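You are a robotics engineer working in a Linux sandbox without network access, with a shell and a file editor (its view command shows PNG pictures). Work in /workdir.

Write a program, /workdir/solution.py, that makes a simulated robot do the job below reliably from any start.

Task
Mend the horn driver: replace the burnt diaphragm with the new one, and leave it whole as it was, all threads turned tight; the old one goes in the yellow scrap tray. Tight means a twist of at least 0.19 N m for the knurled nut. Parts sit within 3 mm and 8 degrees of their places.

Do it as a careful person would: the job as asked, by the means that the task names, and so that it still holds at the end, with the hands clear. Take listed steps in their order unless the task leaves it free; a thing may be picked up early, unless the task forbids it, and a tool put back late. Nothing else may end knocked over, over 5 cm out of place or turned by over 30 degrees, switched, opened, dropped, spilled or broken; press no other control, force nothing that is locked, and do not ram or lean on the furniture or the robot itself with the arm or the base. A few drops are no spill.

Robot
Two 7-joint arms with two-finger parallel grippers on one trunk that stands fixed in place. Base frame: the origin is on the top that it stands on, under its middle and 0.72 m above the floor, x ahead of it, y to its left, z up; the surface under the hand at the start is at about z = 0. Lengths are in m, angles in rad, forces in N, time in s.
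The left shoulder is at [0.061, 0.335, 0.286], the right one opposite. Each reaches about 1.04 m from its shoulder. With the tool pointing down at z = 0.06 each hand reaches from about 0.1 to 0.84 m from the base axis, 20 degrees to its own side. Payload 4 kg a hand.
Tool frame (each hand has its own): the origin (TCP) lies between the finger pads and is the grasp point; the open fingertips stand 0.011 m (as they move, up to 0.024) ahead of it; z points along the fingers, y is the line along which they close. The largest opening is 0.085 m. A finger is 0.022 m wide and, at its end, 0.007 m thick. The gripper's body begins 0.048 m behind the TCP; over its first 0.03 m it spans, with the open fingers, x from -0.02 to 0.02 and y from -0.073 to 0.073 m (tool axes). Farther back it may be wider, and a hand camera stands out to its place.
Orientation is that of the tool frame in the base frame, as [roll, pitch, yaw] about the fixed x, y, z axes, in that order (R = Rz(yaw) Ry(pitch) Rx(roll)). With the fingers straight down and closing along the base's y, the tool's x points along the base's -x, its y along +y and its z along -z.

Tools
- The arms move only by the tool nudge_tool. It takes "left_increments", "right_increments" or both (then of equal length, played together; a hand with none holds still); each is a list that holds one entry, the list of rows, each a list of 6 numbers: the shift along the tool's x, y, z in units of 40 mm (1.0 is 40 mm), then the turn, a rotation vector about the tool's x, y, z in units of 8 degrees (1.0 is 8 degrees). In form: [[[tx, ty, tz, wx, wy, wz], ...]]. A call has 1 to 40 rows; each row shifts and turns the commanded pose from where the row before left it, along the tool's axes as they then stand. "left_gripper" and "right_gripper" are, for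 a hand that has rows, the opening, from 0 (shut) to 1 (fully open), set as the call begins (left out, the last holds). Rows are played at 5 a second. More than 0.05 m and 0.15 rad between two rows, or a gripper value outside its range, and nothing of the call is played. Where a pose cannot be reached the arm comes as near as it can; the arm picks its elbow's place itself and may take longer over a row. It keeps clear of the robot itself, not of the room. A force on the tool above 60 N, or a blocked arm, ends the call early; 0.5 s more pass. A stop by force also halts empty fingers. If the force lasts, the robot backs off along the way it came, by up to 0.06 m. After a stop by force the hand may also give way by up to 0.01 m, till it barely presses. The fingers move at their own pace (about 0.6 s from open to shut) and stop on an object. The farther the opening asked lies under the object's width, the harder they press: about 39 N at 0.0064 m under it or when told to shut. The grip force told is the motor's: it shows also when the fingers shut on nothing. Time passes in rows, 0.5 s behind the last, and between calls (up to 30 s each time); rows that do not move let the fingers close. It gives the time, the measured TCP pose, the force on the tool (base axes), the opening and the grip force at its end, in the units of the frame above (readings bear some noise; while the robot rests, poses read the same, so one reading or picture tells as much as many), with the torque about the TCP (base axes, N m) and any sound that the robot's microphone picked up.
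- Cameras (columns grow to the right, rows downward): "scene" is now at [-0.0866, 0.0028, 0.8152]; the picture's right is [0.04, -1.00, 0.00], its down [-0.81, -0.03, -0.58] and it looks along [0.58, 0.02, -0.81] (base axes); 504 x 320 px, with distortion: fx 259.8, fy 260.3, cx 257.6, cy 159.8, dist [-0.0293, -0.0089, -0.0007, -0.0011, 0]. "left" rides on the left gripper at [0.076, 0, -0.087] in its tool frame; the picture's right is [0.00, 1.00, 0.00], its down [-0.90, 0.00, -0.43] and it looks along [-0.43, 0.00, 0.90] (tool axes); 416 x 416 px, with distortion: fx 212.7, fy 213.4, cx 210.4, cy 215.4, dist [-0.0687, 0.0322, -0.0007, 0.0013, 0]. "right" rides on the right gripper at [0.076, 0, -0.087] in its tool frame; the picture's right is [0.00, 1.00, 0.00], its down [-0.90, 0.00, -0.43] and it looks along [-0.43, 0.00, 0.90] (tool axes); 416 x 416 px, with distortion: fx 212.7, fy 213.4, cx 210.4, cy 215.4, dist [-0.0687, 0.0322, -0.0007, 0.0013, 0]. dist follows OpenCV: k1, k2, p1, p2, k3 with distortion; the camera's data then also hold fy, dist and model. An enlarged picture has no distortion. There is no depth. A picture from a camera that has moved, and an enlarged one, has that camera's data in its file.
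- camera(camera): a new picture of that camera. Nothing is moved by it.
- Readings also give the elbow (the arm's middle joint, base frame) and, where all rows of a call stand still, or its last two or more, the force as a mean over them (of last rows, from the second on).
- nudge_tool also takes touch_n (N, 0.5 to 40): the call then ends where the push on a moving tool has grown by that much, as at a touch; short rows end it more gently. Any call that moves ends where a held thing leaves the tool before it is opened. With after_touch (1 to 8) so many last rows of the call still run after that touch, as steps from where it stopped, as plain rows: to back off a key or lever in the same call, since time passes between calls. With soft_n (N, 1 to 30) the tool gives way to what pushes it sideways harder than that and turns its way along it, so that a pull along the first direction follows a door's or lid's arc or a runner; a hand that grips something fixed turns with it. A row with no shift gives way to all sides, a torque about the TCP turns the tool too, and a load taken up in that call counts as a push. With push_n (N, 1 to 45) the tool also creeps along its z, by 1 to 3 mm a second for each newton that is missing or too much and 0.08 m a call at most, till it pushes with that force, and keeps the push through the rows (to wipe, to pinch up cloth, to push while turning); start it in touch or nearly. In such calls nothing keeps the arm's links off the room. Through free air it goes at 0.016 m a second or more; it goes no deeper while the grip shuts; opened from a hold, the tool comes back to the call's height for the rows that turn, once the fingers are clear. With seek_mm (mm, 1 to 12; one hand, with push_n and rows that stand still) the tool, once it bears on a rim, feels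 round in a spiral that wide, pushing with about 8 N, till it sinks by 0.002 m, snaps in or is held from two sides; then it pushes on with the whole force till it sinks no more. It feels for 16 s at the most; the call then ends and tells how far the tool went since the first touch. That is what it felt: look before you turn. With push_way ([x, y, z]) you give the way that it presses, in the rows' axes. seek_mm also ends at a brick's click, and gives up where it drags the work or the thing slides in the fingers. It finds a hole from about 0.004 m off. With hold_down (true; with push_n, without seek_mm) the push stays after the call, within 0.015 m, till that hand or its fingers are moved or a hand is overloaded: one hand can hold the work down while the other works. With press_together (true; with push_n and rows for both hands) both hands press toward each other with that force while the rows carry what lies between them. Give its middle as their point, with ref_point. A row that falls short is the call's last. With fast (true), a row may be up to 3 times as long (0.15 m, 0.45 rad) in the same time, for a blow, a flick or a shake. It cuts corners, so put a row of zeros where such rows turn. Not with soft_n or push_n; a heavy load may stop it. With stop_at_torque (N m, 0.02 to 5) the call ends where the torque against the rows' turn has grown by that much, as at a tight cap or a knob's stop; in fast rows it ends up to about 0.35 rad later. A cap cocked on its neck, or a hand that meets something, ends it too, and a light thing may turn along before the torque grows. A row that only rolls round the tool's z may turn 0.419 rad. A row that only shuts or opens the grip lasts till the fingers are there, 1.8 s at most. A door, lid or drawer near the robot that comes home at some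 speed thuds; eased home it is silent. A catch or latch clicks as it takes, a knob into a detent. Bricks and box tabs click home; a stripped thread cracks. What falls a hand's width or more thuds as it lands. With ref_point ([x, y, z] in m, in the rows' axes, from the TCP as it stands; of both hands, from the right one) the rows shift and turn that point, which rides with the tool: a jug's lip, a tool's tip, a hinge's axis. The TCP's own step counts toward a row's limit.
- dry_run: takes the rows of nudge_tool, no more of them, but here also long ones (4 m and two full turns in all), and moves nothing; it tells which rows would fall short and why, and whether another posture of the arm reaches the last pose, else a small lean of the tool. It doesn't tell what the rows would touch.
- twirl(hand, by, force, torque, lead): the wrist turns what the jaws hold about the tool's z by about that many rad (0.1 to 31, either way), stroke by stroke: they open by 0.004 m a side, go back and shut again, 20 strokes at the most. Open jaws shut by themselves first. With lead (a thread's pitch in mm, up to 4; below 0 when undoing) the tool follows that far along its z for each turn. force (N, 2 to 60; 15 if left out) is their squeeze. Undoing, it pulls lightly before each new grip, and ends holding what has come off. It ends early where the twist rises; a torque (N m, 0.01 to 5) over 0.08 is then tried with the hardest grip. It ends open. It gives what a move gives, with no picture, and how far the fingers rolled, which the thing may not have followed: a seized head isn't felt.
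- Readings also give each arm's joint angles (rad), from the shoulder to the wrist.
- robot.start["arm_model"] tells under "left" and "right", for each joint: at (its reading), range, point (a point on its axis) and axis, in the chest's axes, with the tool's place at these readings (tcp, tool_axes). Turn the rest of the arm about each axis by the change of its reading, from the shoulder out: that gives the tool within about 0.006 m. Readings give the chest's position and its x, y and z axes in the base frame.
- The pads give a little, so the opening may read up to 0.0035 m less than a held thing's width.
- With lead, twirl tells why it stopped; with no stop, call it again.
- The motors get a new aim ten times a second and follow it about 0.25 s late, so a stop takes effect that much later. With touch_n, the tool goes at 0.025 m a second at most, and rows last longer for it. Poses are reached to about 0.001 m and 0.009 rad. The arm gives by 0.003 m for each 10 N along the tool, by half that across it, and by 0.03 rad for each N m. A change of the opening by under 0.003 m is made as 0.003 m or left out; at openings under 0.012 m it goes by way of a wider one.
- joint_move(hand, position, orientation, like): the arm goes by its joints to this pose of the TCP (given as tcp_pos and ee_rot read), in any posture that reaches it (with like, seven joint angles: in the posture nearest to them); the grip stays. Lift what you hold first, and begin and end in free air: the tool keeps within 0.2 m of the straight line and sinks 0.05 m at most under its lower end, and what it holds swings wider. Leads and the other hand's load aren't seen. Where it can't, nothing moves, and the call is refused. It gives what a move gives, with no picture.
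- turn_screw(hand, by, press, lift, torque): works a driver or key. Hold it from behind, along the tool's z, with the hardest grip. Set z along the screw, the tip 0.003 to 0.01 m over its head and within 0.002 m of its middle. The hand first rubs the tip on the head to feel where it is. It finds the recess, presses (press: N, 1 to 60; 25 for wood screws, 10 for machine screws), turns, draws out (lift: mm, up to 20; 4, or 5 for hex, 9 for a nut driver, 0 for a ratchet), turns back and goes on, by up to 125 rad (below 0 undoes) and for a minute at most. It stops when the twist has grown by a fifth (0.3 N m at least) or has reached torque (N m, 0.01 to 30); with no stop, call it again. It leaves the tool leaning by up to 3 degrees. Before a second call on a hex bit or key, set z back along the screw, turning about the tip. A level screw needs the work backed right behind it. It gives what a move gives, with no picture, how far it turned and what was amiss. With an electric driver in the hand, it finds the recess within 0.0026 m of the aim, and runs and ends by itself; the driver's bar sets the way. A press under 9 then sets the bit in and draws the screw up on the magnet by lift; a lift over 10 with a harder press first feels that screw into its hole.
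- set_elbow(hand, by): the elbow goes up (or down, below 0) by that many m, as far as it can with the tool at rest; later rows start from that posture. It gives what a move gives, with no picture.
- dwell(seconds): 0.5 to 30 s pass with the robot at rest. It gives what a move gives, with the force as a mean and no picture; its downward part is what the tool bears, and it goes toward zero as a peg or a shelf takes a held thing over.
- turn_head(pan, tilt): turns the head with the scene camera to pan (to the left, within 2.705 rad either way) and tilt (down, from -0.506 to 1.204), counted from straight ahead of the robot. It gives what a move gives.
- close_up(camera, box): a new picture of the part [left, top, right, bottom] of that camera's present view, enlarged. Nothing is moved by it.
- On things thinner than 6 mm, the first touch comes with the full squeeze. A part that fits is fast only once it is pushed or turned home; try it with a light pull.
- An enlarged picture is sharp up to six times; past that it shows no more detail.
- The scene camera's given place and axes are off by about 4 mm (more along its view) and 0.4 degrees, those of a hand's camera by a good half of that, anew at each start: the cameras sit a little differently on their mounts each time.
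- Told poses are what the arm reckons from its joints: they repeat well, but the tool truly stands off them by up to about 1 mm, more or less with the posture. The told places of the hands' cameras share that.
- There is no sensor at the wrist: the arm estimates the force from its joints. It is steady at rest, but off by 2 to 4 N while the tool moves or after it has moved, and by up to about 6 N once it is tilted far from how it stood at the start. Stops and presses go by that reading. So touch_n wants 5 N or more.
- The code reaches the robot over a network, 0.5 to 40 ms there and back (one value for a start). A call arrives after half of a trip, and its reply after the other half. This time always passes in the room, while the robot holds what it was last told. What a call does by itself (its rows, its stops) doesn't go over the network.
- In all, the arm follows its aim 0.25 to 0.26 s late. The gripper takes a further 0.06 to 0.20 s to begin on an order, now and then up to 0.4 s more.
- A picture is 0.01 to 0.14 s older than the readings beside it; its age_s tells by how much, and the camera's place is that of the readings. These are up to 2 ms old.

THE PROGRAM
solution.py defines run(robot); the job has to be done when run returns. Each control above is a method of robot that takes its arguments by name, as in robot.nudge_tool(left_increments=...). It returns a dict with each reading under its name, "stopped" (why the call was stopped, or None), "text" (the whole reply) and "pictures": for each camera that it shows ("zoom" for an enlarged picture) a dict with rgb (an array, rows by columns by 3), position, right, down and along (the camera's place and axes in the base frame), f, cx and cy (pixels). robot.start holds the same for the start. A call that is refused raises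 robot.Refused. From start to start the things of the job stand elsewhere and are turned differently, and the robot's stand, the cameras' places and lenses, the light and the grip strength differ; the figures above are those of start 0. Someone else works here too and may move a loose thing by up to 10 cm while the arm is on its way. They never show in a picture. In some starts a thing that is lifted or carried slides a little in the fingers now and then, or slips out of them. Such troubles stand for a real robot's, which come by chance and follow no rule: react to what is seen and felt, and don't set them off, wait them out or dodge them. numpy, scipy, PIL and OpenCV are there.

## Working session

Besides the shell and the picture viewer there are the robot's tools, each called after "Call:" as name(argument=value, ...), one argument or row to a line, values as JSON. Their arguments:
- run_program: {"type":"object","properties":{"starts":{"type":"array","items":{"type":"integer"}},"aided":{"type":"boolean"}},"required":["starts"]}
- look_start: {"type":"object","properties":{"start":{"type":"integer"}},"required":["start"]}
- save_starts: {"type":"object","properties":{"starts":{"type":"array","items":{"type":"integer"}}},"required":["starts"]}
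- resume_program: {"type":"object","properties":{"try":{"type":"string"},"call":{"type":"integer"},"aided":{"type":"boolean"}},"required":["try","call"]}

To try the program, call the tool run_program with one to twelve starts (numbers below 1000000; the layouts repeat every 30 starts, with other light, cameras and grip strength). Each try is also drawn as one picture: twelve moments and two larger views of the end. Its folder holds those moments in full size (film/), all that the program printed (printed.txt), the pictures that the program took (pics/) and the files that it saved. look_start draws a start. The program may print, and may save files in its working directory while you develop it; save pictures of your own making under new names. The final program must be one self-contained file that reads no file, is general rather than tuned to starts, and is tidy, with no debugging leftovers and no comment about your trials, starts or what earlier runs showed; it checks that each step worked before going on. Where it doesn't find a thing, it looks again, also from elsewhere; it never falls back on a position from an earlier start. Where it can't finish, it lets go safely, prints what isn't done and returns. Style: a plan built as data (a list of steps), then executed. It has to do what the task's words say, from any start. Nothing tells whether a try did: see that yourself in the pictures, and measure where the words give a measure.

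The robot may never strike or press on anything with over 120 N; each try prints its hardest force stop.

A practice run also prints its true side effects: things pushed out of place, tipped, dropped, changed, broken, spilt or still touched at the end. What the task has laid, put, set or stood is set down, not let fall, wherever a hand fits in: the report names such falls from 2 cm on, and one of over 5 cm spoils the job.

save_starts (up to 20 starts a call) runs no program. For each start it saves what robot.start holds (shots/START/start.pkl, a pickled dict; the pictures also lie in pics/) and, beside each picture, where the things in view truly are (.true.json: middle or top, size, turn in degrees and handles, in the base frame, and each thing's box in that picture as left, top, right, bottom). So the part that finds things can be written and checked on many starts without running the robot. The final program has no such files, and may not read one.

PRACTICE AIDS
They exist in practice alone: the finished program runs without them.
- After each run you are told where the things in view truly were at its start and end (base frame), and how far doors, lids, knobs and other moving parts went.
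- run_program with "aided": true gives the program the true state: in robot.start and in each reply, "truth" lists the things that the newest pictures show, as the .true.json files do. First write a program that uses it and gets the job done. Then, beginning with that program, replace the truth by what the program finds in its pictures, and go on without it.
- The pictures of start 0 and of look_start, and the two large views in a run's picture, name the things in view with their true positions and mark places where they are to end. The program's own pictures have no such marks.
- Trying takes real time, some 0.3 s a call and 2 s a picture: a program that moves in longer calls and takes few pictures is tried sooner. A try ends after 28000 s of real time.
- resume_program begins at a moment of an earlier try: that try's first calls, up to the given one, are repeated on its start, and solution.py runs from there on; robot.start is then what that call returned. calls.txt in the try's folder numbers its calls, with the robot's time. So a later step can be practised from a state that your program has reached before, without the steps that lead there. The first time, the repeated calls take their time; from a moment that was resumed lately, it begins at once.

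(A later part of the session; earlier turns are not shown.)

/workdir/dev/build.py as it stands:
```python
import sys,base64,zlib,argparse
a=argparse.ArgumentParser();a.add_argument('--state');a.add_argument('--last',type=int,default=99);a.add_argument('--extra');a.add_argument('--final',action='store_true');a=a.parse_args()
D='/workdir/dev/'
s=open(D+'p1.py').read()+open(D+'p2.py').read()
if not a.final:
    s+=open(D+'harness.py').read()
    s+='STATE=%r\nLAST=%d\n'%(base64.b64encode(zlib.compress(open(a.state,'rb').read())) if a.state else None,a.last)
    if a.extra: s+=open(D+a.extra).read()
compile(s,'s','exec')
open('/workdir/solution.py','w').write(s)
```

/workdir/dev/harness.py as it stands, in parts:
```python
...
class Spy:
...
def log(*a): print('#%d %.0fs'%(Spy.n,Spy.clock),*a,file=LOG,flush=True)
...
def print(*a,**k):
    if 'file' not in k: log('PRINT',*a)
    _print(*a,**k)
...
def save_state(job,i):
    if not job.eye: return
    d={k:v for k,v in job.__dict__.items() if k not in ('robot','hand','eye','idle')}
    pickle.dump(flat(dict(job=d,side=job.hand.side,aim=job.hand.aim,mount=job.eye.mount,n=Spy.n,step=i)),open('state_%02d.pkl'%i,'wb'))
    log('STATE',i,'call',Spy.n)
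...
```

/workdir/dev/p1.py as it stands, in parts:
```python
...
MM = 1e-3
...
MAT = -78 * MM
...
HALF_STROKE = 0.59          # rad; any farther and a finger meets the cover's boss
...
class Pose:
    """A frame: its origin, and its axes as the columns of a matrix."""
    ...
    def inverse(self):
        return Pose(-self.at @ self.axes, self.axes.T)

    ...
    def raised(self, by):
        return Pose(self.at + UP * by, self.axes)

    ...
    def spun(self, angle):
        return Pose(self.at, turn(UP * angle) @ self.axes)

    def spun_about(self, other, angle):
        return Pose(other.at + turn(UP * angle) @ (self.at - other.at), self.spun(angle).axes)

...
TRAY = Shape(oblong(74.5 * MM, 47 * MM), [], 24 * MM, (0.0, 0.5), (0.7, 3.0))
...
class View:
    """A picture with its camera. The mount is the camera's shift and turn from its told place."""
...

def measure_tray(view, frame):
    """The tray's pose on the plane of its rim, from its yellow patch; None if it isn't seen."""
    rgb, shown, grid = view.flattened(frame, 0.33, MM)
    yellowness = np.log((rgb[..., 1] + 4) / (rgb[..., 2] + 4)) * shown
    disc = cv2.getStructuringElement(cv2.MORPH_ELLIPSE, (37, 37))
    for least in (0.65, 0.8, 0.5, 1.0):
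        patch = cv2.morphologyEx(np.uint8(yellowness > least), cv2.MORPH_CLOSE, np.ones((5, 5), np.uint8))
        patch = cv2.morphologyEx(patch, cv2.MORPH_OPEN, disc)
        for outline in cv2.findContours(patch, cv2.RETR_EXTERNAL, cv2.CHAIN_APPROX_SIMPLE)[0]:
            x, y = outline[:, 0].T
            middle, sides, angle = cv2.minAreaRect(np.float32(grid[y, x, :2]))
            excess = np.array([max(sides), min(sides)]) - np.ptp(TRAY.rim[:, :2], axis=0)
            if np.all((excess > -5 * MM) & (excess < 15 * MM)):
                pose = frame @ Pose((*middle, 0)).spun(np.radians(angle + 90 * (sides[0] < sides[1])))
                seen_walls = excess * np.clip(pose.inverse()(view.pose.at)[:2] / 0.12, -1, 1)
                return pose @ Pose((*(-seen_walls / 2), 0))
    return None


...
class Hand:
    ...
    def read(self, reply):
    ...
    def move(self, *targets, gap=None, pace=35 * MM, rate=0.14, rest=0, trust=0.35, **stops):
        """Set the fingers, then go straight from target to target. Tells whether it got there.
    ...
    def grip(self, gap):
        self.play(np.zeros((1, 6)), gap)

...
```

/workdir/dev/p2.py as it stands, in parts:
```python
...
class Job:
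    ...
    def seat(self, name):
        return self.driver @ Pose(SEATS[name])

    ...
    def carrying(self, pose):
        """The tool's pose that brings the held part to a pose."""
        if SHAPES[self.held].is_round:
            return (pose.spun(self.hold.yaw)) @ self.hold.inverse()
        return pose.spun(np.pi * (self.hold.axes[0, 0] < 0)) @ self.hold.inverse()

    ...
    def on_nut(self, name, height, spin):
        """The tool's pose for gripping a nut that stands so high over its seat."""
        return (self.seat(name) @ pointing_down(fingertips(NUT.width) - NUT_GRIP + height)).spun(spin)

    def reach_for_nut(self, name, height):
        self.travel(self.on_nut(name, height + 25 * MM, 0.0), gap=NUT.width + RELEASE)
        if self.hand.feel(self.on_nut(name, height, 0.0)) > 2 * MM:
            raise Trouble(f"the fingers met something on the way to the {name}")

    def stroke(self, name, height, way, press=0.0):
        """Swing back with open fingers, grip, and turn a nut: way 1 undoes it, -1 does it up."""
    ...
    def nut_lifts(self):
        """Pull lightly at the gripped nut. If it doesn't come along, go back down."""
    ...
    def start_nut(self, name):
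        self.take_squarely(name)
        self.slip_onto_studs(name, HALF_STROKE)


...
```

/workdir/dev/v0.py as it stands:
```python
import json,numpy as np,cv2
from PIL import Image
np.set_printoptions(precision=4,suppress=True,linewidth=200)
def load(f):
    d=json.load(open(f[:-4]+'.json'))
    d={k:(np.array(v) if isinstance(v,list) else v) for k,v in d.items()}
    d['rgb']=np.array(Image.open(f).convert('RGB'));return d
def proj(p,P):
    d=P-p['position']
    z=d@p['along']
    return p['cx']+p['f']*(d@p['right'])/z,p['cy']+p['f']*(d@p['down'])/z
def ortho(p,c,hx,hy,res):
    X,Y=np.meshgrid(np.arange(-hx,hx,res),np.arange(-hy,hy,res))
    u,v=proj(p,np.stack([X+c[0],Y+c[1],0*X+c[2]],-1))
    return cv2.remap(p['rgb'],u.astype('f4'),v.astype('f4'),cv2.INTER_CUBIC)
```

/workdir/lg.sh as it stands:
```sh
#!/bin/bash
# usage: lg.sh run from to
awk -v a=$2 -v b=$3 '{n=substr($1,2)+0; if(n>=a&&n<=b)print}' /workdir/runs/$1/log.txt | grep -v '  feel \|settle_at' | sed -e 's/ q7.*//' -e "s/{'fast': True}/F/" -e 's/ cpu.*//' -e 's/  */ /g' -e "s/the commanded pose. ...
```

```bash
cd /workdir/dev && python3 - <<'E'
s=open('p2.py').read()
s=s.replace("return (pose.spun(self.hold.yaw)) @ self.hold.inverse()","return pose.spun(-self.hold.yaw) @ self.hold.inverse()")
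open('p2.py','w').write(s)
s=open('p1.py').read()
s=s.replace('''        patch = cv2.morphologyEx(patch, cv2.MORPH_OPEN, disc)
        for outline in cv2.findContours(patch, cv2.RETR_EXTERNAL, cv2.CHAIN_APPROX_SIMPLE)[0]:
''','''        patch = cv2.drawContours(patch, outlines(patch), -1, 1, cv2.FILLED)
        for outline in outlines(cv2.morphologyEx(patch, cv2.MORPH_OPEN, disc)):
''')
s=s.replace('''def measure_tray(''','''def outlines(mask):
    return cv2.findContours(mask, cv2.RETR_EXTERNAL, cv2.CHAIN_APPROX_SIMPLE)[0]


def measure_tray(''')
open('p1.py','w').write(s)
E
cat > t6.py <<'E'
import pickle,glob
from p1 import *
from v0 import load
Pose.__repr__=lambda s:'(%.1f %.1f yaw %.1f)'%(*(s.at[:2]*1000),np.degrees(s.yaw))
for R in sorted(glob.glob('../runs/011_*')):
    d=pickle.load(open(R+'/state_02.pkl','rb')); drv=Pose(*d['job']['driver'][1:])
    print(R,[measure_tray(View(load(f),d['mount']),drv.raised(MAT+TRAY.thickness)) for f in sorted(glob.glob(R+'/pics/*_right.png'))[2:8]])
E
python3 t6.py
cat > x2.py <<'E'
def peek(job,tag):
    r=job.robot.camera(camera='right')
    log('PEEK',tag,[{k:v for k,v in t.items() if k not in('box','name','size')} for t in r.get('truth',[]) if t['name']=='knurled nut' and t['centre'][2]>.05])
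def extra(job,robot):
    name='far nut'; h=job.hand; H=HALF_STROKE
    peek(job,'placed')
    height=6*MM
    h.move(h.aim.spun_about(job.seat(name),-2*H).raised(-1.2*MM),rate=0.14,trust=0)
    peek(job,'first')
    job.held=None
    for i in range(3): height=job.stroke(name,height,-1,press=1.2*MM)
    peek(job,'4 strokes')
    log('LIFTS',job.nut_lifts())
    for i in range(22):
        h.move(job.on_nut(name,height,H),gap=31*MM,rate=.42,trust=.2); height-=H/np.pi*MM
        h.move(job.on_nut(name,height,-H),gap=18*MM,rate=.42,trust=0,stop_at_torque=0.25)
        if i%7==0: peek(job,i)
    save_state(job,50)
    for i in range(14):
        h.move(job.on_nut(name,height,H),gap=31*MM,rate=.42,trust=.2); height=max(0,height-H/np.pi*MM)
        h.grip(18*MM)
        ok=h.move(job.on_nut(name,height,-H),rate=.06,trust=0,stop_at_torque=0.15)
        peek(job,i)
        if not ok and height<0.5*MM: break
    for i in range(14):
        h.move(h.aim.spun(-0.02),trust=0,rest=2); peek(job,'creep')
    h.grip(31*MM); h.move(h.aim.raised(.04),rest=2); peek(job,'end')
E
python3 build.py --state ../runs/011_start4/state_10.pkl --extra x2.py; grep STATE ../runs/011_start4/log.txt | tail -2
```

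```text
../runs/011_start12 [(642.2 38.0 yaw 179.9), (643.2 37.6 yaw -0.1), (642.2 38.0 yaw 179.9), (643.6 34.1 yaw -0.1), (644.2 34.1 yaw 179.9), (642.2 37.7 yaw 179.9)]
../runs/011_start14 [(640.7 38.1 yaw 179.8), (640.8 37.4 yaw 179.8), (640.8 38.4 yaw 179.8), (644.5 36.1 yaw 179.8), (643.8 33.1 yaw 179.8), (640.8 37.4 yaw 179.8)]
../runs/011_start2 [(643.4 37.4 yaw 179.8), (642.4 37.4 yaw 179.8), (642.4 37.8 yaw 179.8), (645.1 36.1 yaw 179.8), (643.4 35.1 yaw 179.8), (642.3 37.2 yaw 0.5)]
../runs/011_start24 [(339.2 -141.8 yaw 90.0), (339.2 -142.8 yaw 90.0), (340.5 -142.5 yaw 90.6), (335.5 -142.8 yaw -90.0), (335.5 -142.8 yaw -90.0), (340.5 -141.8 yaw -90.0)]
../runs/011_start4 [(338.8 -140.3 yaw -90.0), (338.8 -141.3 yaw -90.0), (338.8 -141.3 yaw -90.0), (336.0 -143.1 yaw 90.5)]
../runs/011_start5 [(640.3 38.9 yaw -0.1), (640.3 38.5 yaw 179.9), (640.3 37.9 yaw 179.9), (640.6 34.6 yaw -0.1), (639.3 33.6 yaw -0.1), (641.3 38.2 yaw 179.9)]
#288 454s STATE 10 call 288
#355 536s STATE 11 call 355
```

Call:
resume_program(
  try="011_start4",
  call=288,
  aided=true,
)

```text
start 4: the program ran to its end; ended at 637 s after 130 calls; force stops 0; side effects: none; picture: runs/012_start4/film.png
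truly, at the start (base frame, m): diaphragm middle [0.227, 0.13, 0.019], turned 45.0 degrees; fibre spacer middle [0.23, -0.015, 0.064], turned -90.0 degrees; driver cover middle [0.23, -0.015, 0.081], turned -90.0 degrees; knurled nut middle [0.23, 0.028, 0.083], turned -90.0 degrees; knurled nut middle [0.23, -0.058, 0.083], turned -90.0 degrees; burnt diaphragm middle [0.23, -0.015, 0.059], turned -90.0 degrees; yellow scrap tray top [0.338, -0.14, 0.016], turned -90.0 degrees; scrap tray middle [0.338, -0.14, 0.024], turned -90.0 degrees; driver leaflet middle [0.586, -0.071, 0.133], turned -89.0 degrees; yellow duster middle [0.401, -0.411, 0.017], its own corners [[0.402, -0.505, 0.001], [0.387, -0.399, 0.001], [0.468, -0.315, 0.001], [0.467, -0.492, 0.001]], 30% lying open; teal t-shirt middle [0.462, 0.362, 0.026], its own corners (two of the hem, then the upper outer ends) [[0.568, 0.31, 0.002], [0.474, 0.405, 0.002], [0.471, 0.374, 0.006], [0.506, 0.273, 0.001]], the middle of its top edge [0.396, 0.377, 0.004], 22% lying open; driver magnet middle [0.23, -0.015, 0.051], turned -90.0 degrees; driver job board middle [0.26, -0.015, 0.006], turned -90.0 degrees
truly, at the end (base frame, m): diaphragm middle [0.23, -0.016, 0.059], turned 90.0 degrees; fibre spacer middle [0.229, -0.016, 0.064], turned -90.0 degrees; driver cover middle [0.23, -0.016, 0.082], turned -90.0 degrees; knurled nut middle [0.23, 0.027, 0.083], turned 78.0 degrees; knurled nut middle [0.346, 0.145, 0.019], turned 20.0 degrees; burnt diaphragm middle [0.339, -0.141, 0.023], turned -90.0 degrees; yellow scrap tray top [0.338, -0.14, 0.016], turned -90.0 degrees; driver magnet middle [0.23, -0.016, 0.051], turned -90.0 degrees; driver job board middle [0.26, -0.015, 0.006], turned -90.0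 degrees; scrap tray middle [0.338, -0.14, 0.024], turned -90.0 degrees; driver leaflet middle [0.586, -0.071, 0.133], turned -89.0 degrees; teal t-shirt middle [0.462, 0.362, 0.026], its own corners (two of the hem, then the upper outer ends) [[0.568, 0.31, 0.002], [0.474, 0.405, 0.002], [0.471, 0.374, 0.006], [0.506, 0.273, 0.001]], the middle of its top edge [0.396, 0.377, 0.004], 22% lying open
finished; real 422
```

```bash
cd /workdir/runs; grep -m1 PEEK 012_start4/log.txt; ../lg.sh 012_start4 300 1000 | grep -v ' 31.0 F True' | sed -e "s/\[{'centre': \(\[[^]]*\]\).*'foot_top_z': \(\[[^]]*\]\)/\1 \2/" -e "s/'stop_at_torque'/T/" -e "s/, 'fast': True//" | cut -c1-170
```

```text
#304 474s PEEK placed [{'centre': [0.23, 0.028, 0.089], 'yaw': -14.0, 'tilt': 0, 'foot_top_z': [0.082, 0.096]}]
#300 471s play 1 None True (229.9 28.2 117.6 y124.0 t0.1,0.3) gap25.2 [-1. -0.7 -1.8] [-0.15 -0.29 0.28]
#301 472s play 1 None True (229.7 28.2 117.7 y124.0 t-0.0,0.2) gap25.2 [-0.9 -0.7 -1.8] [-0.14 -0.28 0.27]
#302 473s play 1 None True (229.4 27.2 117.5 y124.0 t-0.0,-0.3) gap25.2 [-0.9 -0.1 -1.7] [-0.15 -0.25 0.04]
#303 474s ! ['stopped in row 6 (right hand): the force on the tool changed by as much as was asked; 
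#303 474s play 8 None {'touch_n': 6.0} False (229.3 27.9 109.4 y124.0 t0.1,-0.2) gap25.2 [-1.6 0.1 -0.5] [-0.15 -0.26 0.1 ]
#303 474s STATE 11 call 303
#304 474s PEEK placed [0.23, 0.028, 0.089] [0.082, 0.096]}]
#305 477s play 9 None True (229.5 27.8 109.2 y56.6 t0.0,-0.0) gap25.2 [0.2 2.2 1.2] [0.03 -0.24 0.17]
#306 477s PEEK first [0.23, 0.028, 0.089] [0.082, 0.096]}]
#307 479s play 4 30.9 F True (230.1 27.1 108.3 y124.5 t0.2,-0.1) gap31.1 [-2. -1.2 -1.8] [-0.13 -0.31 -0.1 ]
#308 480s play 4 17.9 F True (229.5 27.4 109.1 y56.5 t-0.1,-0.0) gap25.9 [-1. -1.6 2.9] [0. -0.1 0. ]
#309 483s play 4 30.9 F True (229.7 26.8 108.6 y124.0 t0.1,0.1) gap30.7 [-1.8 -0.6 -1.3] [-0.01 -0.25 0.1 ]
#310 484s play 4 17.9 F True (229.5 27.5 109.0 y56.3 t0.0,0.2) gap25.9 [-0.7 -1.4 3.3] [0. -0.24 0.06]
#311 486s play 4 30.9 F True (229.2 27.0 108.5 y124.5 t-0.1,0.2) gap30.7 [-2. -0.7 -0.9] [0.03 -0.2 -0.02]
#312 489s play 4 17.9 F True (229.4 27.5 108.1 y56.3 t-0.2,-0.1) gap25.5 [-1.5 -1.6 2.8] [0.13 -0.3 0.03]
#313 489s PEEK 4 strokes [0.23, 0.028, 0.088] [0.081, 0.095]}]
#314 490s play 1 None True (229.4 27.5 108.2 y56.3 t-0.2,-0.1) gap25.5 [-1.1 -0.4 -4.8] [0.17 -0.3 0.01]
#315 490s play 1 None True (229.4 27.5 108.1 y56.4 t-0.2,-0.1) gap25.5 [-2.3 -2.3 2.9] [0.07 -0.32 0.04]
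#315 490s LIFTS False
#317 494s play 4 18.0 {T: 0.25} True (229.5 27.6 107.8 y56.4 t-0.1,0.2) gap25.2 [-2.1 0.4 -0.8] [-0.08 -0.42 0.03]
#318 494s PEEK 0 [0.23, 0.028, 0.088] [0.081, 0.095]}]
#320 498s play 4 18.0 {T: 0.25} True (229.5 27.6 107.7 y56.2 t-0.1,0.3) gap25.5 [-1.1 -0.1 -2.2] [0.25 -0.44 -0.01]
#322 501s play 4 18.0 {T: 0.25} True (229.2 27.0 107.5 y56.3 t-0.1,0.2) gap25.9 [-2.2 -1.8 1.6] [-0.05 -0.28 0.07]
#324 505s play 4 18.0 {T: 0.25} True (229.7 27.6 107.7 y56.0 t-0.2,0.3) gap25.5 [-1.3 -0.9 2. ] [0.04 -0.33 -0.09]
#326 509s play 4 18.0 {T: 0.25} True (229.7 27.8 107.1 y55.8 t-0.2,0.1) gap25.2 [1.4 2.5 -1.6] [-0.01 -0.28 0.04]
#328 512s play 4 18.0 {T: 0.25} True (229.2 27.0 106.9 y56.1 t-0.3,0.2) gap25.9 [-0.7 -0.5 -0.2] [0.02 -0.27 0.23]
#330 516s play 4 18.0 {T: 0.25} True (229.2 27.1 106.7 y56.4 t-0.3,0.1) gap25.9 [-0.2 -2.5 1. ] [0.18 -0.28 0.09]
#332 519s play 4 18.0 {T: 0.25} True (229.6 27.6 105.3 y56.1 t-0.3,0.1) gap25.2 [-0.5 -0.8 -1.8] [0.15 -0.31 0.17]
#333 519s PEEK 7 [0.23, 0.027, 0.087] [0.08, 0.094]}]
#335 523s play 4 18.0 {T: 0.25} True (229.2 27.3 106.0 y56.1 t-0.2,0.2) gap25.2 [-2.1 -0.8 -0.7] [-0.12 -0.34 0.02]
#337 527s play 4 18.0 {T: 0.25} True (229.4 27.6 105.7 y55.9 t-0.1,0.2) gap25.9 [-0.6 -0.6 -1.4] [-0.08 -0.25 -0.02]
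#339 531s play 4 18.0 {T: 0.25} True (229.4 27.4 105.6 y56.1 t-0.2,0.1) gap25.9 [-1.1 0. -1.3] [-0.09 -0.27 0.02]
#341 535s play 4 18.0 {T: 0.25} True (229.3 27.1 105.6 y56.1 t-0.2,0.3) gap25.2 [-1.8 -0.9 -1.4] [0.24 -0.33 -0.04]
#343 539s play 4 18.0 {T: 0.25} True (229.9 28.2 104.9 y56.5 t-0.0,0.1) gap25.2 [0.2 1.6 -1.1] [-0.05 -0.46 0.24]
#345 544s play 4 18.0 {T: 0.25} True (229.1 27.2 104.5 y56.4 t-0.0,0.1) gap25.9 [-1.2 -0.7 -1.9] [-0.03 -0.26 0.12]
#347 548s play 4 18.0 {T: 0.25} True (229.4 27.5 104.8 y56.0 t-0.4,0.1) gap25.9 [0.3 0. -0.9] [0.2 -0.24 -0.04]
#348 548s PEEK 14 [0.229, 0.027, 0.085] [0.078, 0.092]}]
#350 551s play 4 18.0 {T: 0.25} True (229.1 27.0 104.5 y56.3 t-0.3,0.2) gap25.2 [-0.2 -0.5 0.2] [-0.1 -0.28 0.12]
#352 555s play 4 18.0 {T: 0.25} True (229.3 27.3 104.6 y56.1 t-0.3,0.0) gap25.2 [-0.4 -2.3 -2.8] [0.26 -0.18 -0.06]
#354 558s play 4 18.0 {T: 0.25} True (229.1 27.0 104.2 y56.0 t-0.2,0.0) gap25.9 [-1.4 -1.3 -0.7] [-0.07 -0.22 -0.04]
#356 563s play 4 18.0 {T: 0.25} True (229.5 27.4 104.6 y56.1 t-0.3,0.2) gap25.9 [-0.5 -0.9 -0.4] [0.01 -0.21 0.04]
#358 567s play 4 18.0 {T: 0.25} True (229.1 26.9 104.2 y56.2 t-0.3,0.1) gap25.5 [-3.4 -2.2 -1.2] [0.06 -0.23 -0.07]
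#360 571s play 4 18.0 {T: 0.25} True (229.4 27.4 103.9 y56.3 t-0.3,0.2) gap25.2 [-2. -0.6 -0.8] [-0.02 -0.44 0.05]
#362 575s play 4 18.0 {T: 0.25} True (228.9 26.8 103.7 y56.0 t-0.3,0.3) gap25.9 [-1.6 0. -0.1] [-0.04 -0.23 -0.07]
#363 575s PEEK 21 [0.229, 0.027, 0.084] [0.077, 0.091]}]
#363 575s STATE 50 call 363
#365 579s play 1 18.0 True (229.7 27.1 103.8 y123.6 t-0.2,-0.1) gap25.9 [-1. 0. -1.2] [-0.04 -0.25 0.11]
#366 583s play 20 None {T: 0.15} True (229.2 27.1 103.6 y56.2 t-0.2,0.1) gap25.9 [-1.1 -0.1 -1. ] [-0.02 -0.05 -0.01]
#367 583s PEEK 0 [0.23, 0.027, 0.084] [0.077, 0.091]}]
#369 587s play 1 18.0 True (229.5 27.2 103.7 y123.7 t0.1,-0.2) gap25.5 [-1.1 -1.9 -0.2] [0.28 -0.44 0.05]
#370 589s ! ['stopped in row 9 (right hand): the torque grew by the amount asked; 
#370 589s play 20 None {T: 0.15} False (229.4 27.2 103.6 y98.8 t0.0,-0.2) gap25.5 [-1.9 -0.2 -1.8] [-0.11 -0.35 0.06]
#371 589s PEEK 1 [0.229, 0.027, 0.084] [0.077, 0.091]}]
#373 592s play 1 18.0 True (229.3 27.5 103.3 y123.9 t0.1,-0.0) gap25.5 [-1.5 -0.7 0. ] [0.05 -0.21 0.2 ]
#374 596s play 20 None {T: 0.15} True (229.4 27.5 103.2 y56.5 t-0.1,-0.2) gap25.5 [-2.5 -0.3 -2.2] [-0.02 -0.35 0.13]
#375 596s PEEK 2 [0.23, 0.027, 0.084] [0.077, 0.091]}]
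#377 600s play 1 18.0 True (229.2 27.7 103.6 y124.0 t-0.2,0.2) gap25.2 [-0.9 0.3 -1.4] [-0.06 -0.27 0.08]
#378 606s play 20 None {T: 0.15} True (229.6 27.7 103.4 y56.5 t0.1,0.1) gap25.2 [-1.2 -0.5 -1.2] [-0.09 -0.07 0.14]
#379 606s PEEK 3 [0.23, 0.027, 0.083] [0.076, 0.09]}]
#381 609s play 1 18.0 True (229.2 27.8 103.3 y124.2 t-0.2,0.1) gap25.5 [-1.7 -0.9 -0.8] [-0.09 -0.37 0.19]
#382 614s play 20 None {T: 0.15} True (229.2 27.8 103.0 y56.5 t0.2,0.2) gap25.5 [-1.7 -1.2 -1.8] [0.1 -0.04 0.21]
#383 614s PEEK 4 [0.23, 0.027, 0.083] [0.076, 0.09]}]
#385 617s play 1 18.0 True (229.4 27.5 103.8 y124.1 t-0.1,0.0) gap25.9 [-1.5 -1.2 -1.8] [0.19 -0.24 -0.05]
#386 618s ! ['stopped in row 2 (right hand): the torque grew by the amount asked; 
#386 618s play 20 None {T: 0.15} False (229.4 27.5 103.8 y122.1 t-0.1,0.1) gap25.9 [-1.4 -1.8 -0.6] [0.15 -0.22 0.06]
#387 618s PEEK 5 [0.23, 0.027, 0.083] [0.076, 0.09]}]
#388 620s play 3 None True (229.4 27.5 103.8 y121.1 t-0.0,0.1) gap25.9 [-1.3 -1.7 -0.3] [0.21 -0.32 0.04]
#389 620s PEEK creep [0.23, 0.027, 0.083] [0.076, 0.09]}]
#390 621s play 3 None True (229.4 27.5 103.8 y120.1 t-0.0,0.0) gap25.9 [-1.1 -1.5 -0.7] [0.17 -0.2 0.15]
#391 621s PEEK creep [0.23, 0.027, 0.083] [0.076, 0.09]}]
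#392 622s play 3 None True (229.4 27.5 103.8 y118.8 t-0.1,0.1) gap25.9 [-0.9 -1. -1.5] [0.1 -0.23 0.12]
#393 622s PEEK creep [0.23, 0.027, 0.083] [0.076, 0.09]}]
#394 623s play 3 None True (229.4 27.5 103.8 y117.8 t-0.1,0.1) gap25.9 [-1.1 -1. -1.6] [0.1 -0.28 0.28]
#395 623s PEEK creep [0.23, 0.027, 0.083] [0.076, 0.09]}]
#396 624s play 3 None True (229.4 27.5 103.8 y116.7 t-0.0,0.0) gap25.9 [-1.6 -0.5 -0.9] [-0.08 -0.39 -0.02]
#397 624s PEEK creep [0.23, 0.027, 0.083] [0.076, 0.09]}]
#398 626s play 3 None True (229.4 27.5 103.8 y115.6 t-0.0,0.1) gap25.9 [-1.1 -0.6 -1. ] [-0.07 -0.09 0.1 ]
#399 626s PEEK creep [0.23, 0.027, 0.083] [0.076, 0.09]}]
#400 627s play 3 None True (229.4 27.6 103.8 y114.3 t-0.1,0.1) gap25.9 [-0.5 -0.3 -1.2] [-0.11 -0.05 0.04]
#401 627s PEEK creep [0.23, 0.027, 0.083] [0.076, 0.09]}]
#402 628s play 3 None True (229.4 27.6 103.8 y113.3 t-0.0,0.1) gap25.9 [-0.5 -0.8 -2. ] [-0.13 -0.11 0.05]
#403 628s PEEK creep [0.23, 0.027, 0.083] [0.076, 0.09]}]
#404 629s play 3 None True (229.4 27.6 103.7 y112.0 t-0.0,0.1) gap25.9 [-0.7 -0.7 -1.5] [-0.14 -0.24 0.05]
#405 629s PEEK creep [0.23, 0.027, 0.083] [0.076, 0.09]}]
#406 630s play 3 None True (229.4 27.6 103.7 y111.0 t-0.0,0.1) gap25.9 [-0.3 -0.3 -0.8] [-0.05 -0.11 0.13]
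#407 630s PEEK creep [0.23, 0.027, 0.083] [0.076, 0.09]}]
#408 631s play 3 None True (229.5 27.6 103.7 y109.7 t-0.1,0.1) gap25.9 [-0.9 -0.3 -0.9] [-0.14 -0.13 0.06]
#409 631s PEEK creep [0.23, 0.027, 0.083] [0.076, 0.09]}]
#410 633s play 3 None True (229.5 27.6 103.7 y108.4 t-0.0,0.1) gap25.9 [-1.3 -0.4 -0.2] [-0.11 -0.32 0.04]
#411 633s PEEK creep [0.23, 0.027, 0.083] [0.076, 0.09]}]
#412 634s play 3 None True (229.5 27.6 103.7 y107.4 t-0.0,0.1) gap25.9 [-1.8 0.1 -1.2] [-0.18 -0.49 -0.04]
#413 634s PEEK creep [0.23, 0.027, 0.083] [0.076, 0.09]}]
#414 635s play 3 None True (229.5 27.6 103.7 y106.1 t0.0,0.1) gap25.9 [-3.2 0.3 -2.1] [-0.25 -0.57 0.01]
#415 635s PEEK creep [0.23, 0.027, 0.083] [0.076, 0.09]}]
#416 636s play 1 31.0 True (229.5 27.5 103.7 y106.1 t0.0,0.1) gap30.7 [-3.2 0. -2.2] [-0.26 -0.58 0. ]
#417 637s play 4 None True (228.8 28.1 144.3 y106.1 t0.0,0.1) gap30.7 [-1.2 -1.3 -1.7] [-0.05 -0.43 -0.1 ]
#418 637s PEEK end [0.23, 0.027, 0.083] [0.076, 0.09]}]
#418 637s PRINT finished; real 422
```

```bash
cd /workdir/dev; sed -n '1,2p;$p' ../runs/012_start4/calls.txt; cat > x3.py <<'E'
def peek(job,tag):
    r=job.robot.camera(camera='right')
    log('PEEK',tag,[(t['yaw'],t['foot_top_z'][0]) for t in r.get('truth',[]) if t['name'] in('knurled nut','driver cover') and t['centre'][2]>.05],'hand %.1f'%np.degrees(job.hand.pose.yaw),'aim %.1f'%np.degrees(job.hand.aim.yaw),job.hand.torque[2],job.hand.gap)
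def extra(job,robot):
    name='far nut'; h=job.hand; H=HALF_STROKE; job.held=None
    h.aim=h.pose
    job.reach_for_nut(name,0)
    for i in range(5):
        h.move(job.on_nut(name,0,H),gap=31*MM,rate=.42,trust=.2)
        h.grip(18*MM); peek(job,'grip')
        for a in np.linspace(H,-H,9)[1:]:
            h.move(job.on_nut(name,0,a),trust=0,rate=.08,rest=2); peek(job,i)
    h.grip(31*MM); h.move(h.aim.raised(.04),rest=2); peek(job,'end')
E
python3 build.py --state ../runs/012_start4/state_50.pkl --extra x3.py
```

```text
1 1.2 s turn_head
2 2.2 s dwell
418 637.4 s camera
```

Call:
resume_program(
  try="012_start4",
  call=418,
  aided=true,
)

```text
start 4: the program ran to its end; ended at 638 s after 3 calls; force stops 0; side effects: hd cover is still touched; picture: runs/013_start4/film.png
truly, at the start (base frame, m): diaphragm middle [0.227, 0.13, 0.019], turned 45.0 degrees; fibre spacer middle [0.23, -0.015, 0.064], turned -90.0 degrees; driver cover middle [0.23, -0.015, 0.081], turned -90.0 degrees; knurled nut middle [0.23, 0.028, 0.083], turned -90.0 degrees; knurled nut middle [0.23, -0.058, 0.083], turned -90.0 degrees; burnt diaphragm middle [0.23, -0.015, 0.059], turned -90.0 degrees; yellow scrap tray top [0.338, -0.14, 0.016], turned -90.0 degrees; scrap tray middle [0.338, -0.14, 0.024], turned -90.0 degrees; driver leaflet middle [0.586, -0.071, 0.133], turned -89.0 degrees; yellow duster middle [0.401, -0.411, 0.017], its own corners [[0.402, -0.505, 0.001], [0.387, -0.399, 0.001], [0.468, -0.315, 0.001], [0.467, -0.492, 0.001]], 30% lying open; teal t-shirt middle [0.462, 0.362, 0.026], its own corners (two of the hem, then the upper outer ends) [[0.568, 0.31, 0.002], [0.474, 0.405, 0.002], [0.471, 0.374, 0.006], [0.506, 0.273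, 0.001]], the middle of its top edge [0.396, 0.377, 0.004], 22% lying open; driver magnet middle [0.23, -0.015, 0.051], turned -90.0 degrees; driver job board middle [0.26, -0.015, 0.006], turned -90.0 degrees
truly, at the end (base frame, m): diaphragm middle [0.243, 0.0, 0.059], turned 66.0 degrees; fibre spacer middle [0.243, -0.001, 0.064], turned -114.0 degrees; driver cover middle [0.244, -0.001, 0.082], turned -114.0 degrees; knurled nut middle [0.261, 0.039, 0.087], turned -92.0 degrees; knurled nut middle [0.346, 0.145, 0.019], turned 20.0 degrees; burnt diaphragm middle [0.339, -0.141, 0.023], turned -90.0 degrees; yellow scrap tray top [0.338, -0.14, 0.016], turned -90.0 degrees; driver magnet middle [0.243, 0.0, 0.051], turned -114.0 degrees; driver job board middle [0.26, -0.015, 0.006], turned -90.0 degrees; scrap tray middle [0.338, -0.14, 0.024], turned -90.0 degrees; driver leaflet middle [0.586, -0.071, 0.133], turned -89.0 degrees; teal t-shirt middle [0.462, 0.362, 0.026], its own corners (two of the hem, then the upper outer ends) [[0.568, 0.31, 0.002], [0.474, 0.405, 0.002], [0.471, 0.374, 0.006], [0.506, 0.273, 0.001]], the middle of its top edge [0.396, 0.377, 0.004], 22% lying open
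Traceback (most recent call last):
  File "solution.py", line 1108, in run
    if 'extra' in globals(): extra(job,robot)
                             ~~~~~^^^^^^^^^^^
  File "solution.py", line 1120, in extra
    job.reach_for_nut(name,0)
    ~~~~~~~~~~~~~~~~~^^^^^^^^
  File "solution.py", line 846, in reach_for_nut
    raise Trouble(f"the fingers met something on the way to the {name}")
<run_path>.Trouble: the fingers met something on the way to the far nut
```

```bash
cd /workdir/runs; grep -E 'PEEK|!' 013_start4/log.txt | cut -c1-170
```

```text
#366 638s   ! ['stopped in row 5 (right hand): the force on the tool changed by as much as was asked; the commanded pose now l']
```

View /workdir/runs/013_start4/film.png

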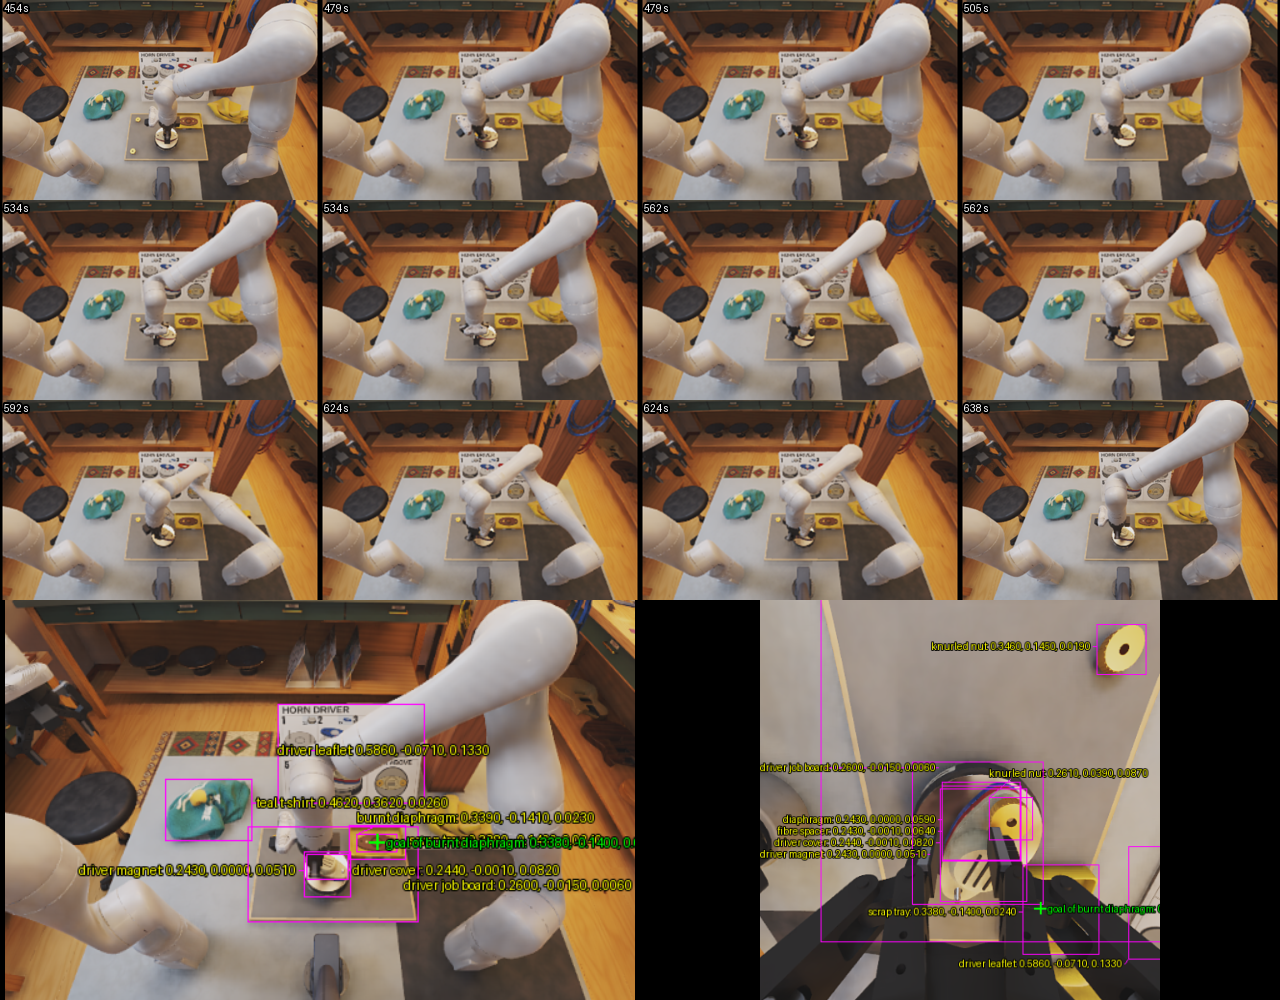

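```bash
cd /workdir/runs; cat 013_start4/log.txt | head -5 | cut -c1-200; diff <(cut -d' ' -f1,2,4 012_start4/calls.txt) <(cut -d' ' -f1,2,4 013_start4/calls.txt) | head -20; ls 013_start4/pics | head -20; ls 013_start4/film
```

```text
#365 636s     play 12 30.9 {'fast': True} True (229.8 27.6 127.0 y90.3 t-0.1,0.2) gap30.7 [-1.   0.  -1.1] [-0.15 -0.12  0.29] q7 -0.03 [ 0.25 -0.21  0.64]
#366 638s   ! ['stopped in row 5 (right hand): the force on the tool changed by as much as was asked; the commanded pose now l']
#366 638s     play 7 None {'touch_n': 7.0} False (230.3 27.6 118.8 y90.2 t-0.1,0.1) gap30.7 [-1.2 -0.1  0. ] [ 0.13 -0.32  0.33] q7 -0.04 [ 0.25 -0.2   0.64]
#366 638s   feel (229.6 27.4 102.5 y90.2 t0.0,-0.0) -> 0.016301222234727138 
#366 638s PRINT Traceback (most recent call last):
303,418c303,421
< 303 474.3 nudge_tool
< 304 474.4 camera
< 305 476.7 nudge_tool
< 306 476.8 camera
< 307 478.6 nudge_tool
< 308 480.4 nudge_tool
< 309 482.6 nudge_tool
< 310 484.3 nudge_tool
< 311 486.5 nudge_tool
< 312 488.8 nudge_tool
< 313 488.8 camera
< 314 489.6 nudge_tool
< 315 490.3 nudge_tool
< 316 492.3 nudge_tool
< 317 494.0 nudge_tool
< 318 494.1 camera
< 319 495.9 nudge_tool
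< 320 497.7 nudge_tool
< 321 499.6 nudge_tool
472_right.json
472_right.png
473_right.json
473_right.png
00_454s.png
01_479s.png
02_479s.png
03_505s.png
04_534s.png
05_534s.png
06_562s.png
07_562s.png
08_592s.png
09_624s.png
10_624s.png
11_638s.png
```

```bash
cd /workdir/dev; cat > x3.py <<'E'
def peek(job,tag):
    r=job.robot.camera(camera='right')
    log('PEEK',tag,[(t['yaw'],t['foot_top_z'][0]) for t in r.get('truth',[]) if t['name'] in('knurled nut','driver cover') and t['centre'][2]>.05],'hand %.1f'%np.degrees(job.hand.pose.yaw),'aim %.1f'%np.degrees(job.hand.aim.yaw),job.hand.torque[2],job.hand.gap)
def extra(job,robot):
    name='far nut'; h=job.hand; H=HALF_STROKE; job.held=None
    height=6*MM
    for i in range(30): height=job.stroke(name,height,-1,press=1.2*MM*(i<3))
    for i in range(5):
        h.move(job.on_nut(name,0,H),gap=31*MM,rate=.42,trust=.2)
        h.grip(18*MM); peek(job,'grip')
        for a in np.linspace(H,-H,9)[1:]:
            h.move(job.on_nut(name,0,a),trust=0,rate=.08,rest=2); peek(job,i)
    h.grip(31*MM); h.move(h.aim.raised(.04),rest=2); peek(job,'end')
E
python3 build.py --state ../runs/011_start4/state_10.pkl --extra x3.py
```

```text
(no output)
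```

Call:
resume_program(
  try="011_start4",
  call=288,
  aided=true,
)

```text
start 4: the program ran to its end; ended at 673 s after 183 calls; force stops 0; side effects: none; picture: runs/014_start4/film.png
truly, at the start (base frame, m): diaphragm middle [0.227, 0.13, 0.019], turned 45.0 degrees; fibre spacer middle [0.23, -0.015, 0.064], turned -90.0 degrees; driver cover middle [0.23, -0.015, 0.081], turned -90.0 degrees; knurled nut middle [0.23, 0.028, 0.083], turned -90.0 degrees; knurled nut middle [0.23, -0.058, 0.083], turned -90.0 degrees; burnt diaphragm middle [0.23, -0.015, 0.059], turned -90.0 degrees; yellow scrap tray top [0.338, -0.14, 0.016], turned -90.0 degrees; scrap tray middle [0.338, -0.14, 0.024], turned -90.0 degrees; driver leaflet middle [0.586, -0.071, 0.133], turned -89.0 degrees; yellow duster middle [0.401, -0.411, 0.017], its own corners [[0.402, -0.505, 0.001], [0.387, -0.399, 0.001], [0.468, -0.315, 0.001], [0.467, -0.492, 0.001]], 30% lying open; teal t-shirt middle [0.462, 0.362, 0.026], its own corners (two of the hem, then the upper outer ends) [[0.568, 0.31, 0.002], [0.474, 0.405, 0.002], [0.471, 0.374, 0.006], [0.506, 0.273, 0.001]], the middle of its top edge [0.396, 0.377, 0.004], 22% lying open; driver magnet middle [0.23, -0.015, 0.051], turned -90.0 degrees; driver job board middle [0.26, -0.015, 0.006], turned -90.0 degrees
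truly, at the end (base frame, m): diaphragm middle [0.23, -0.016, 0.059], turned 90.0 degrees; fibre spacer middle [0.229, -0.015, 0.064], turned -90.0 degrees; driver cover middle [0.229, -0.016, 0.081], turned -90.0 degrees; knurled nut middle [0.23, 0.027, 0.083], turned -54.0 degrees; knurled nut middle [0.346, 0.145, 0.019], turned 20.0 degrees; burnt diaphragm middle [0.339, -0.141, 0.023], turned -90.0 degrees; yellow scrap tray top [0.338, -0.14, 0.016], turned -90.0 degrees; driver magnet middle [0.23, -0.016, 0.051], turned -90.0 degrees; driver job board middle [0.26, -0.015, 0.006], turned -90.0 degrees; scrap tray middle [0.338, -0.14, 0.024], turned -90.0 degrees; driver leaflet middle [0.586, -0.071, 0.133], turned -89.0 degrees; teal t-shirt middle [0.462, 0.362, 0.026], its own corners (two of the hem, then the upper outer ends) [[0.568, 0.31, 0.002], [0.474, 0.405, 0.002], [0.471, 0.374, 0.006], [0.506, 0.273, 0.001]], the middle of its top edge [0.396, 0.377, 0.004], 22% lying open
start_nut far nut: the far nut is not in the fingers
finished; real 512
```

```bash
cd /workdir/runs; grep -E 'PEEK|!' 014_start4/log.txt | cut -c1-170
```

```text
#297 468s   ! ['stopped in row 11 (right hand): the held thing left the tool; the commanded pose is now the measured one']
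#313 487s   ! ['stopped in row 6 (right hand): the force on the tool changed by as much as was asked; the commanded pose now l']
#376 600s PEEK grip [(-89.0, 0.068), (114.0, 0.076)] hand 124.0 aim 124.0 0.01 0.0255
#378 602s PEEK 0 [(-89.0, 0.068), (106.0, 0.076)] hand 115.4 aim 115.5 0.08 0.0255
#380 603s PEEK 0 [(-89.0, 0.068), (97.0, 0.076)] hand 106.9 aim 107.1 -0.06 0.0255
#382 605s PEEK 0 [(-89.0, 0.068), (89.0, 0.076)] hand 98.7 aim 98.6 -0.01 0.0255
#384 606s PEEK 0 [(-89.0, 0.068), (80.0, 0.076)] hand 89.9 aim 90.2 0.0 0.0255
#386 607s PEEK 0 [(-89.0, 0.068), (71.0, 0.076)] hand 81.4 aim 81.7 -0.02 0.0255
#388 609s PEEK 0 [(-89.0, 0.068), (63.0, 0.076)] hand 73.0 aim 73.3 0.14 0.0255
#390 610s PEEK 0 [(-89.0, 0.068), (55.0, 0.076)] hand 64.8 aim 64.8 0.08 0.0255
#392 612s PEEK 0 [(-89.0, 0.068), (46.0, 0.076)] hand 56.4 aim 56.4 -0.05 0.0255
#395 615s PEEK grip [(-89.0, 0.068), (47.0, 0.076)] hand 123.7 aim 124.0 0.06 0.0252
#397 617s PEEK 1 [(-89.0, 0.068), (38.0, 0.076)] hand 115.3 aim 115.5 -0.06 0.0252
#399 618s PEEK 1 [(-89.0, 0.068), (30.0, 0.076)] hand 107.1 aim 107.1 -0.06 0.0252
#401 619s PEEK 1 [(-89.0, 0.068), (22.0, 0.076)] hand 98.4 aim 98.6 0.15 0.0252
#403 621s PEEK 1 [(-89.0, 0.068), (14.0, 0.076)] hand 90.2 aim 90.2 -0.16 0.0252
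#405 622s PEEK 1 [(-89.0, 0.068), (5.0, 0.076)] hand 81.7 aim 81.7 -0.03 0.0252
#407 624s PEEK 1 [(-89.0, 0.068), (-3.0, 0.076)] hand 73.2 aim 73.3 0.0 0.0252
#409 625s PEEK 1 [(-89.0, 0.068), (-12.0, 0.076)] hand 64.6 aim 64.8 0.01 0.0252
#411 626s PEEK 1 [(-89.0, 0.068), (-20.0, 0.076)] hand 56.2 aim 56.4 0.14 0.0252
#414 630s PEEK grip [(-89.0, 0.068), (-20.0, 0.076)] hand 123.5 aim 124.0 -0.14 0.0255
#416 631s PEEK 2 [(-89.0, 0.068), (-26.0, 0.076)] hand 115.5 aim 115.5 0.27 0.0255
#418 632s PEEK 2 [(-89.0, 0.068), (-30.0, 0.076)] hand 107.0 aim 107.1 0.06 0.0252
#420 634s PEEK 2 [(-89.0, 0.068), (-36.0, 0.076)] hand 98.6 aim 98.6 0.12 0.0252
#422 635s PEEK 2 [(-89.0, 0.068), (-43.0, 0.076)] hand 90.3 aim 90.2 0.35 0.0252
#424 637s PEEK 2 [(-90.0, 0.068), (-49.0, 0.076)] hand 81.8 aim 81.7 0.37 0.0255
#426 638s PEEK 2 [(-90.0, 0.068), (-50.0, 0.076)] hand 73.5 aim 73.3 0.5 0.0259
#428 640s PEEK 2 [(-90.0, 0.068), (-50.0, 0.076)] hand 64.7 aim 64.8 0.2 0.0259
#430 641s PEEK 2 [(-90.0, 0.068), (-50.0, 0.076)] hand 56.3 aim 56.4 0.22 0.0252
#433 644s PEEK grip [(-90.0, 0.068), (-50.0, 0.076)] hand 123.6 aim 123.9 0.08 0.0255
#435 645s PEEK 3 [(-90.0, 0.068), (-50.0, 0.076)] hand 115.6 aim 115.5 0.29 0.0252
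#437 646s PEEK 3 [(-90.0, 0.068), (-51.0, 0.076)] hand 107.3 aim 107.1 0.5 0.0255
#439 648s PEEK 3 [(-90.0, 0.068), (-51.0, 0.076)] hand 98.6 aim 98.6 0.3 0.0259
#441 649s PEEK 3 [(-90.0, 0.068), (-51.0, 0.076)] hand 90.1 aim 90.2 0.11 0.0255
#443 651s PEEK 3 [(-90.0, 0.068), (-51.0, 0.076)] hand 82.0 aim 81.7 0.15 0.0252
#445 652s PEEK 3 [(-90.0, 0.068), (-52.0, 0.076)] hand 73.3 aim 73.3 0.29 0.0259
#447 653s PEEK 3 [(-90.0, 0.068), (-52.0, 0.076)] hand 64.7 aim 64.8 0.25 0.0259
#449 655s PEEK 3 [(-90.0, 0.068), (-52.0, 0.076)] hand 55.9 aim 56.4 0.18 0.0252
#452 658s PEEK grip [(-90.0, 0.068), (-52.0, 0.076)] hand 123.5 aim 124.0 -0.07 0.0259
#454 660s PEEK 4 [(-90.0, 0.068), (-52.0, 0.076)] hand 115.4 aim 115.5 0.12 0.0252
#456 661s PEEK 4 [(-90.0, 0.068), (-53.0, 0.076)] hand 107.3 aim 107.1 0.13 0.0255
#458 662s PEEK 4 [(-90.0, 0.068), (-53.0, 0.076)] hand 98.8 aim 98.6 0.25 0.0259
#460 664s PEEK 4 [(-90.0, 0.068), (-53.0, 0.076)] hand 89.9 aim 90.2 -0.09 0.0255
#462 665s PEEK 4 [(-90.0, 0.068), (-53.0, 0.076)] hand 81.9 aim 81.7 0.18 0.0252
#464 667s PEEK 4 [(-90.0, 0.068), (-54.0, 0.076)] hand 73.7 aim 73.3 0.23 0.0255
#466 668s PEEK 4 [(-90.0, 0.068), (-54.0, 0.076)] hand 64.9 aim 64.8 0.06 0.0259
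#468 670s PEEK 4 [(-90.0, 0.068), (-54.0, 0.076)] hand 56.1 aim 56.4 -0.18 0.0255
#471 673s PEEK end [(-90.0, 0.068), (-54.0, 0.076)] hand 56.1 aim 56.3 0.05 0.0311
```

```bash
cd /workdir/dev; cat > x3.py <<'E'
def peek(job,tag):
    r=job.robot.camera(camera='right')
    log('PEEK',tag,[(t['yaw'],t['foot_top_z'][0]) for t in r.get('truth',[]) if t['name'] in('knurled nut','driver cover') and t['centre'][2]>.05],'hand %.1f'%np.degrees(job.hand.pose.yaw),job.hand.gap)
def extra(job,robot):
    name='far nut'; h=job.hand; H=HALF_STROKE; job.held=None
    height=6*MM; peek(job,'placed')
    for i in range(31): height=job.stroke(name,height,-1,press=1.2*MM*(i<3))
    for i in range(4):
        h.move(job.on_nut(name,0,H),gap=31*MM,rate=.42,trust=.2)
        for a in np.linspace(H,-H,7 if i<2 else 4)[1:]:
            h.grip(18*MM if i<3 else 0); F=Spy.last['right_finger_force']; t0=h.torque[2]
            h.move(job.on_nut(name,0,a),trust=0,rate=.42); t1=h.torque[2]
            h.read(robot.dwell(seconds=0.5)); t2=h.torque[2]
            h.grip(31*MM); t3=h.torque[2]
            peek(job,'%d F%s before %.2f after %.2f dwell %.2f open %.2f'%(i,F,t0,t1-t3,t2-t3,t3))
    for T in (.3,.4,.5,.6,.8):
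        h.move(job.on_nut(name,0,H),gap=31*MM,rate=.42,trust=.2); h.grip(18*MM)
        h.move(job.on_nut(name,0,-H),trust=0,rate=.1,stop_at_torque=T); peek(job,T)
    h.move(job.on_nut(name,0,0),gap=31*MM,rate=.42,trust=.2)
    r=robot.twirl(hand='right',by=0.4,force=40,torque=0.25,lead=1); h.read(r); log('TW',[l for l in r['text'].split('\n') if not l.startswith(('left','right','chest'))]); peek(job,'twirl')
E
sed -i 's/self.slip_onto_studs(name, HALF_STROKE)/self.slip_onto_studs(name, -HALF_STROKE)/' p2.py; python3 build.py --state ../runs/011_start4/state_10.pkl --extra x3.py
```

```text
(no output)
```

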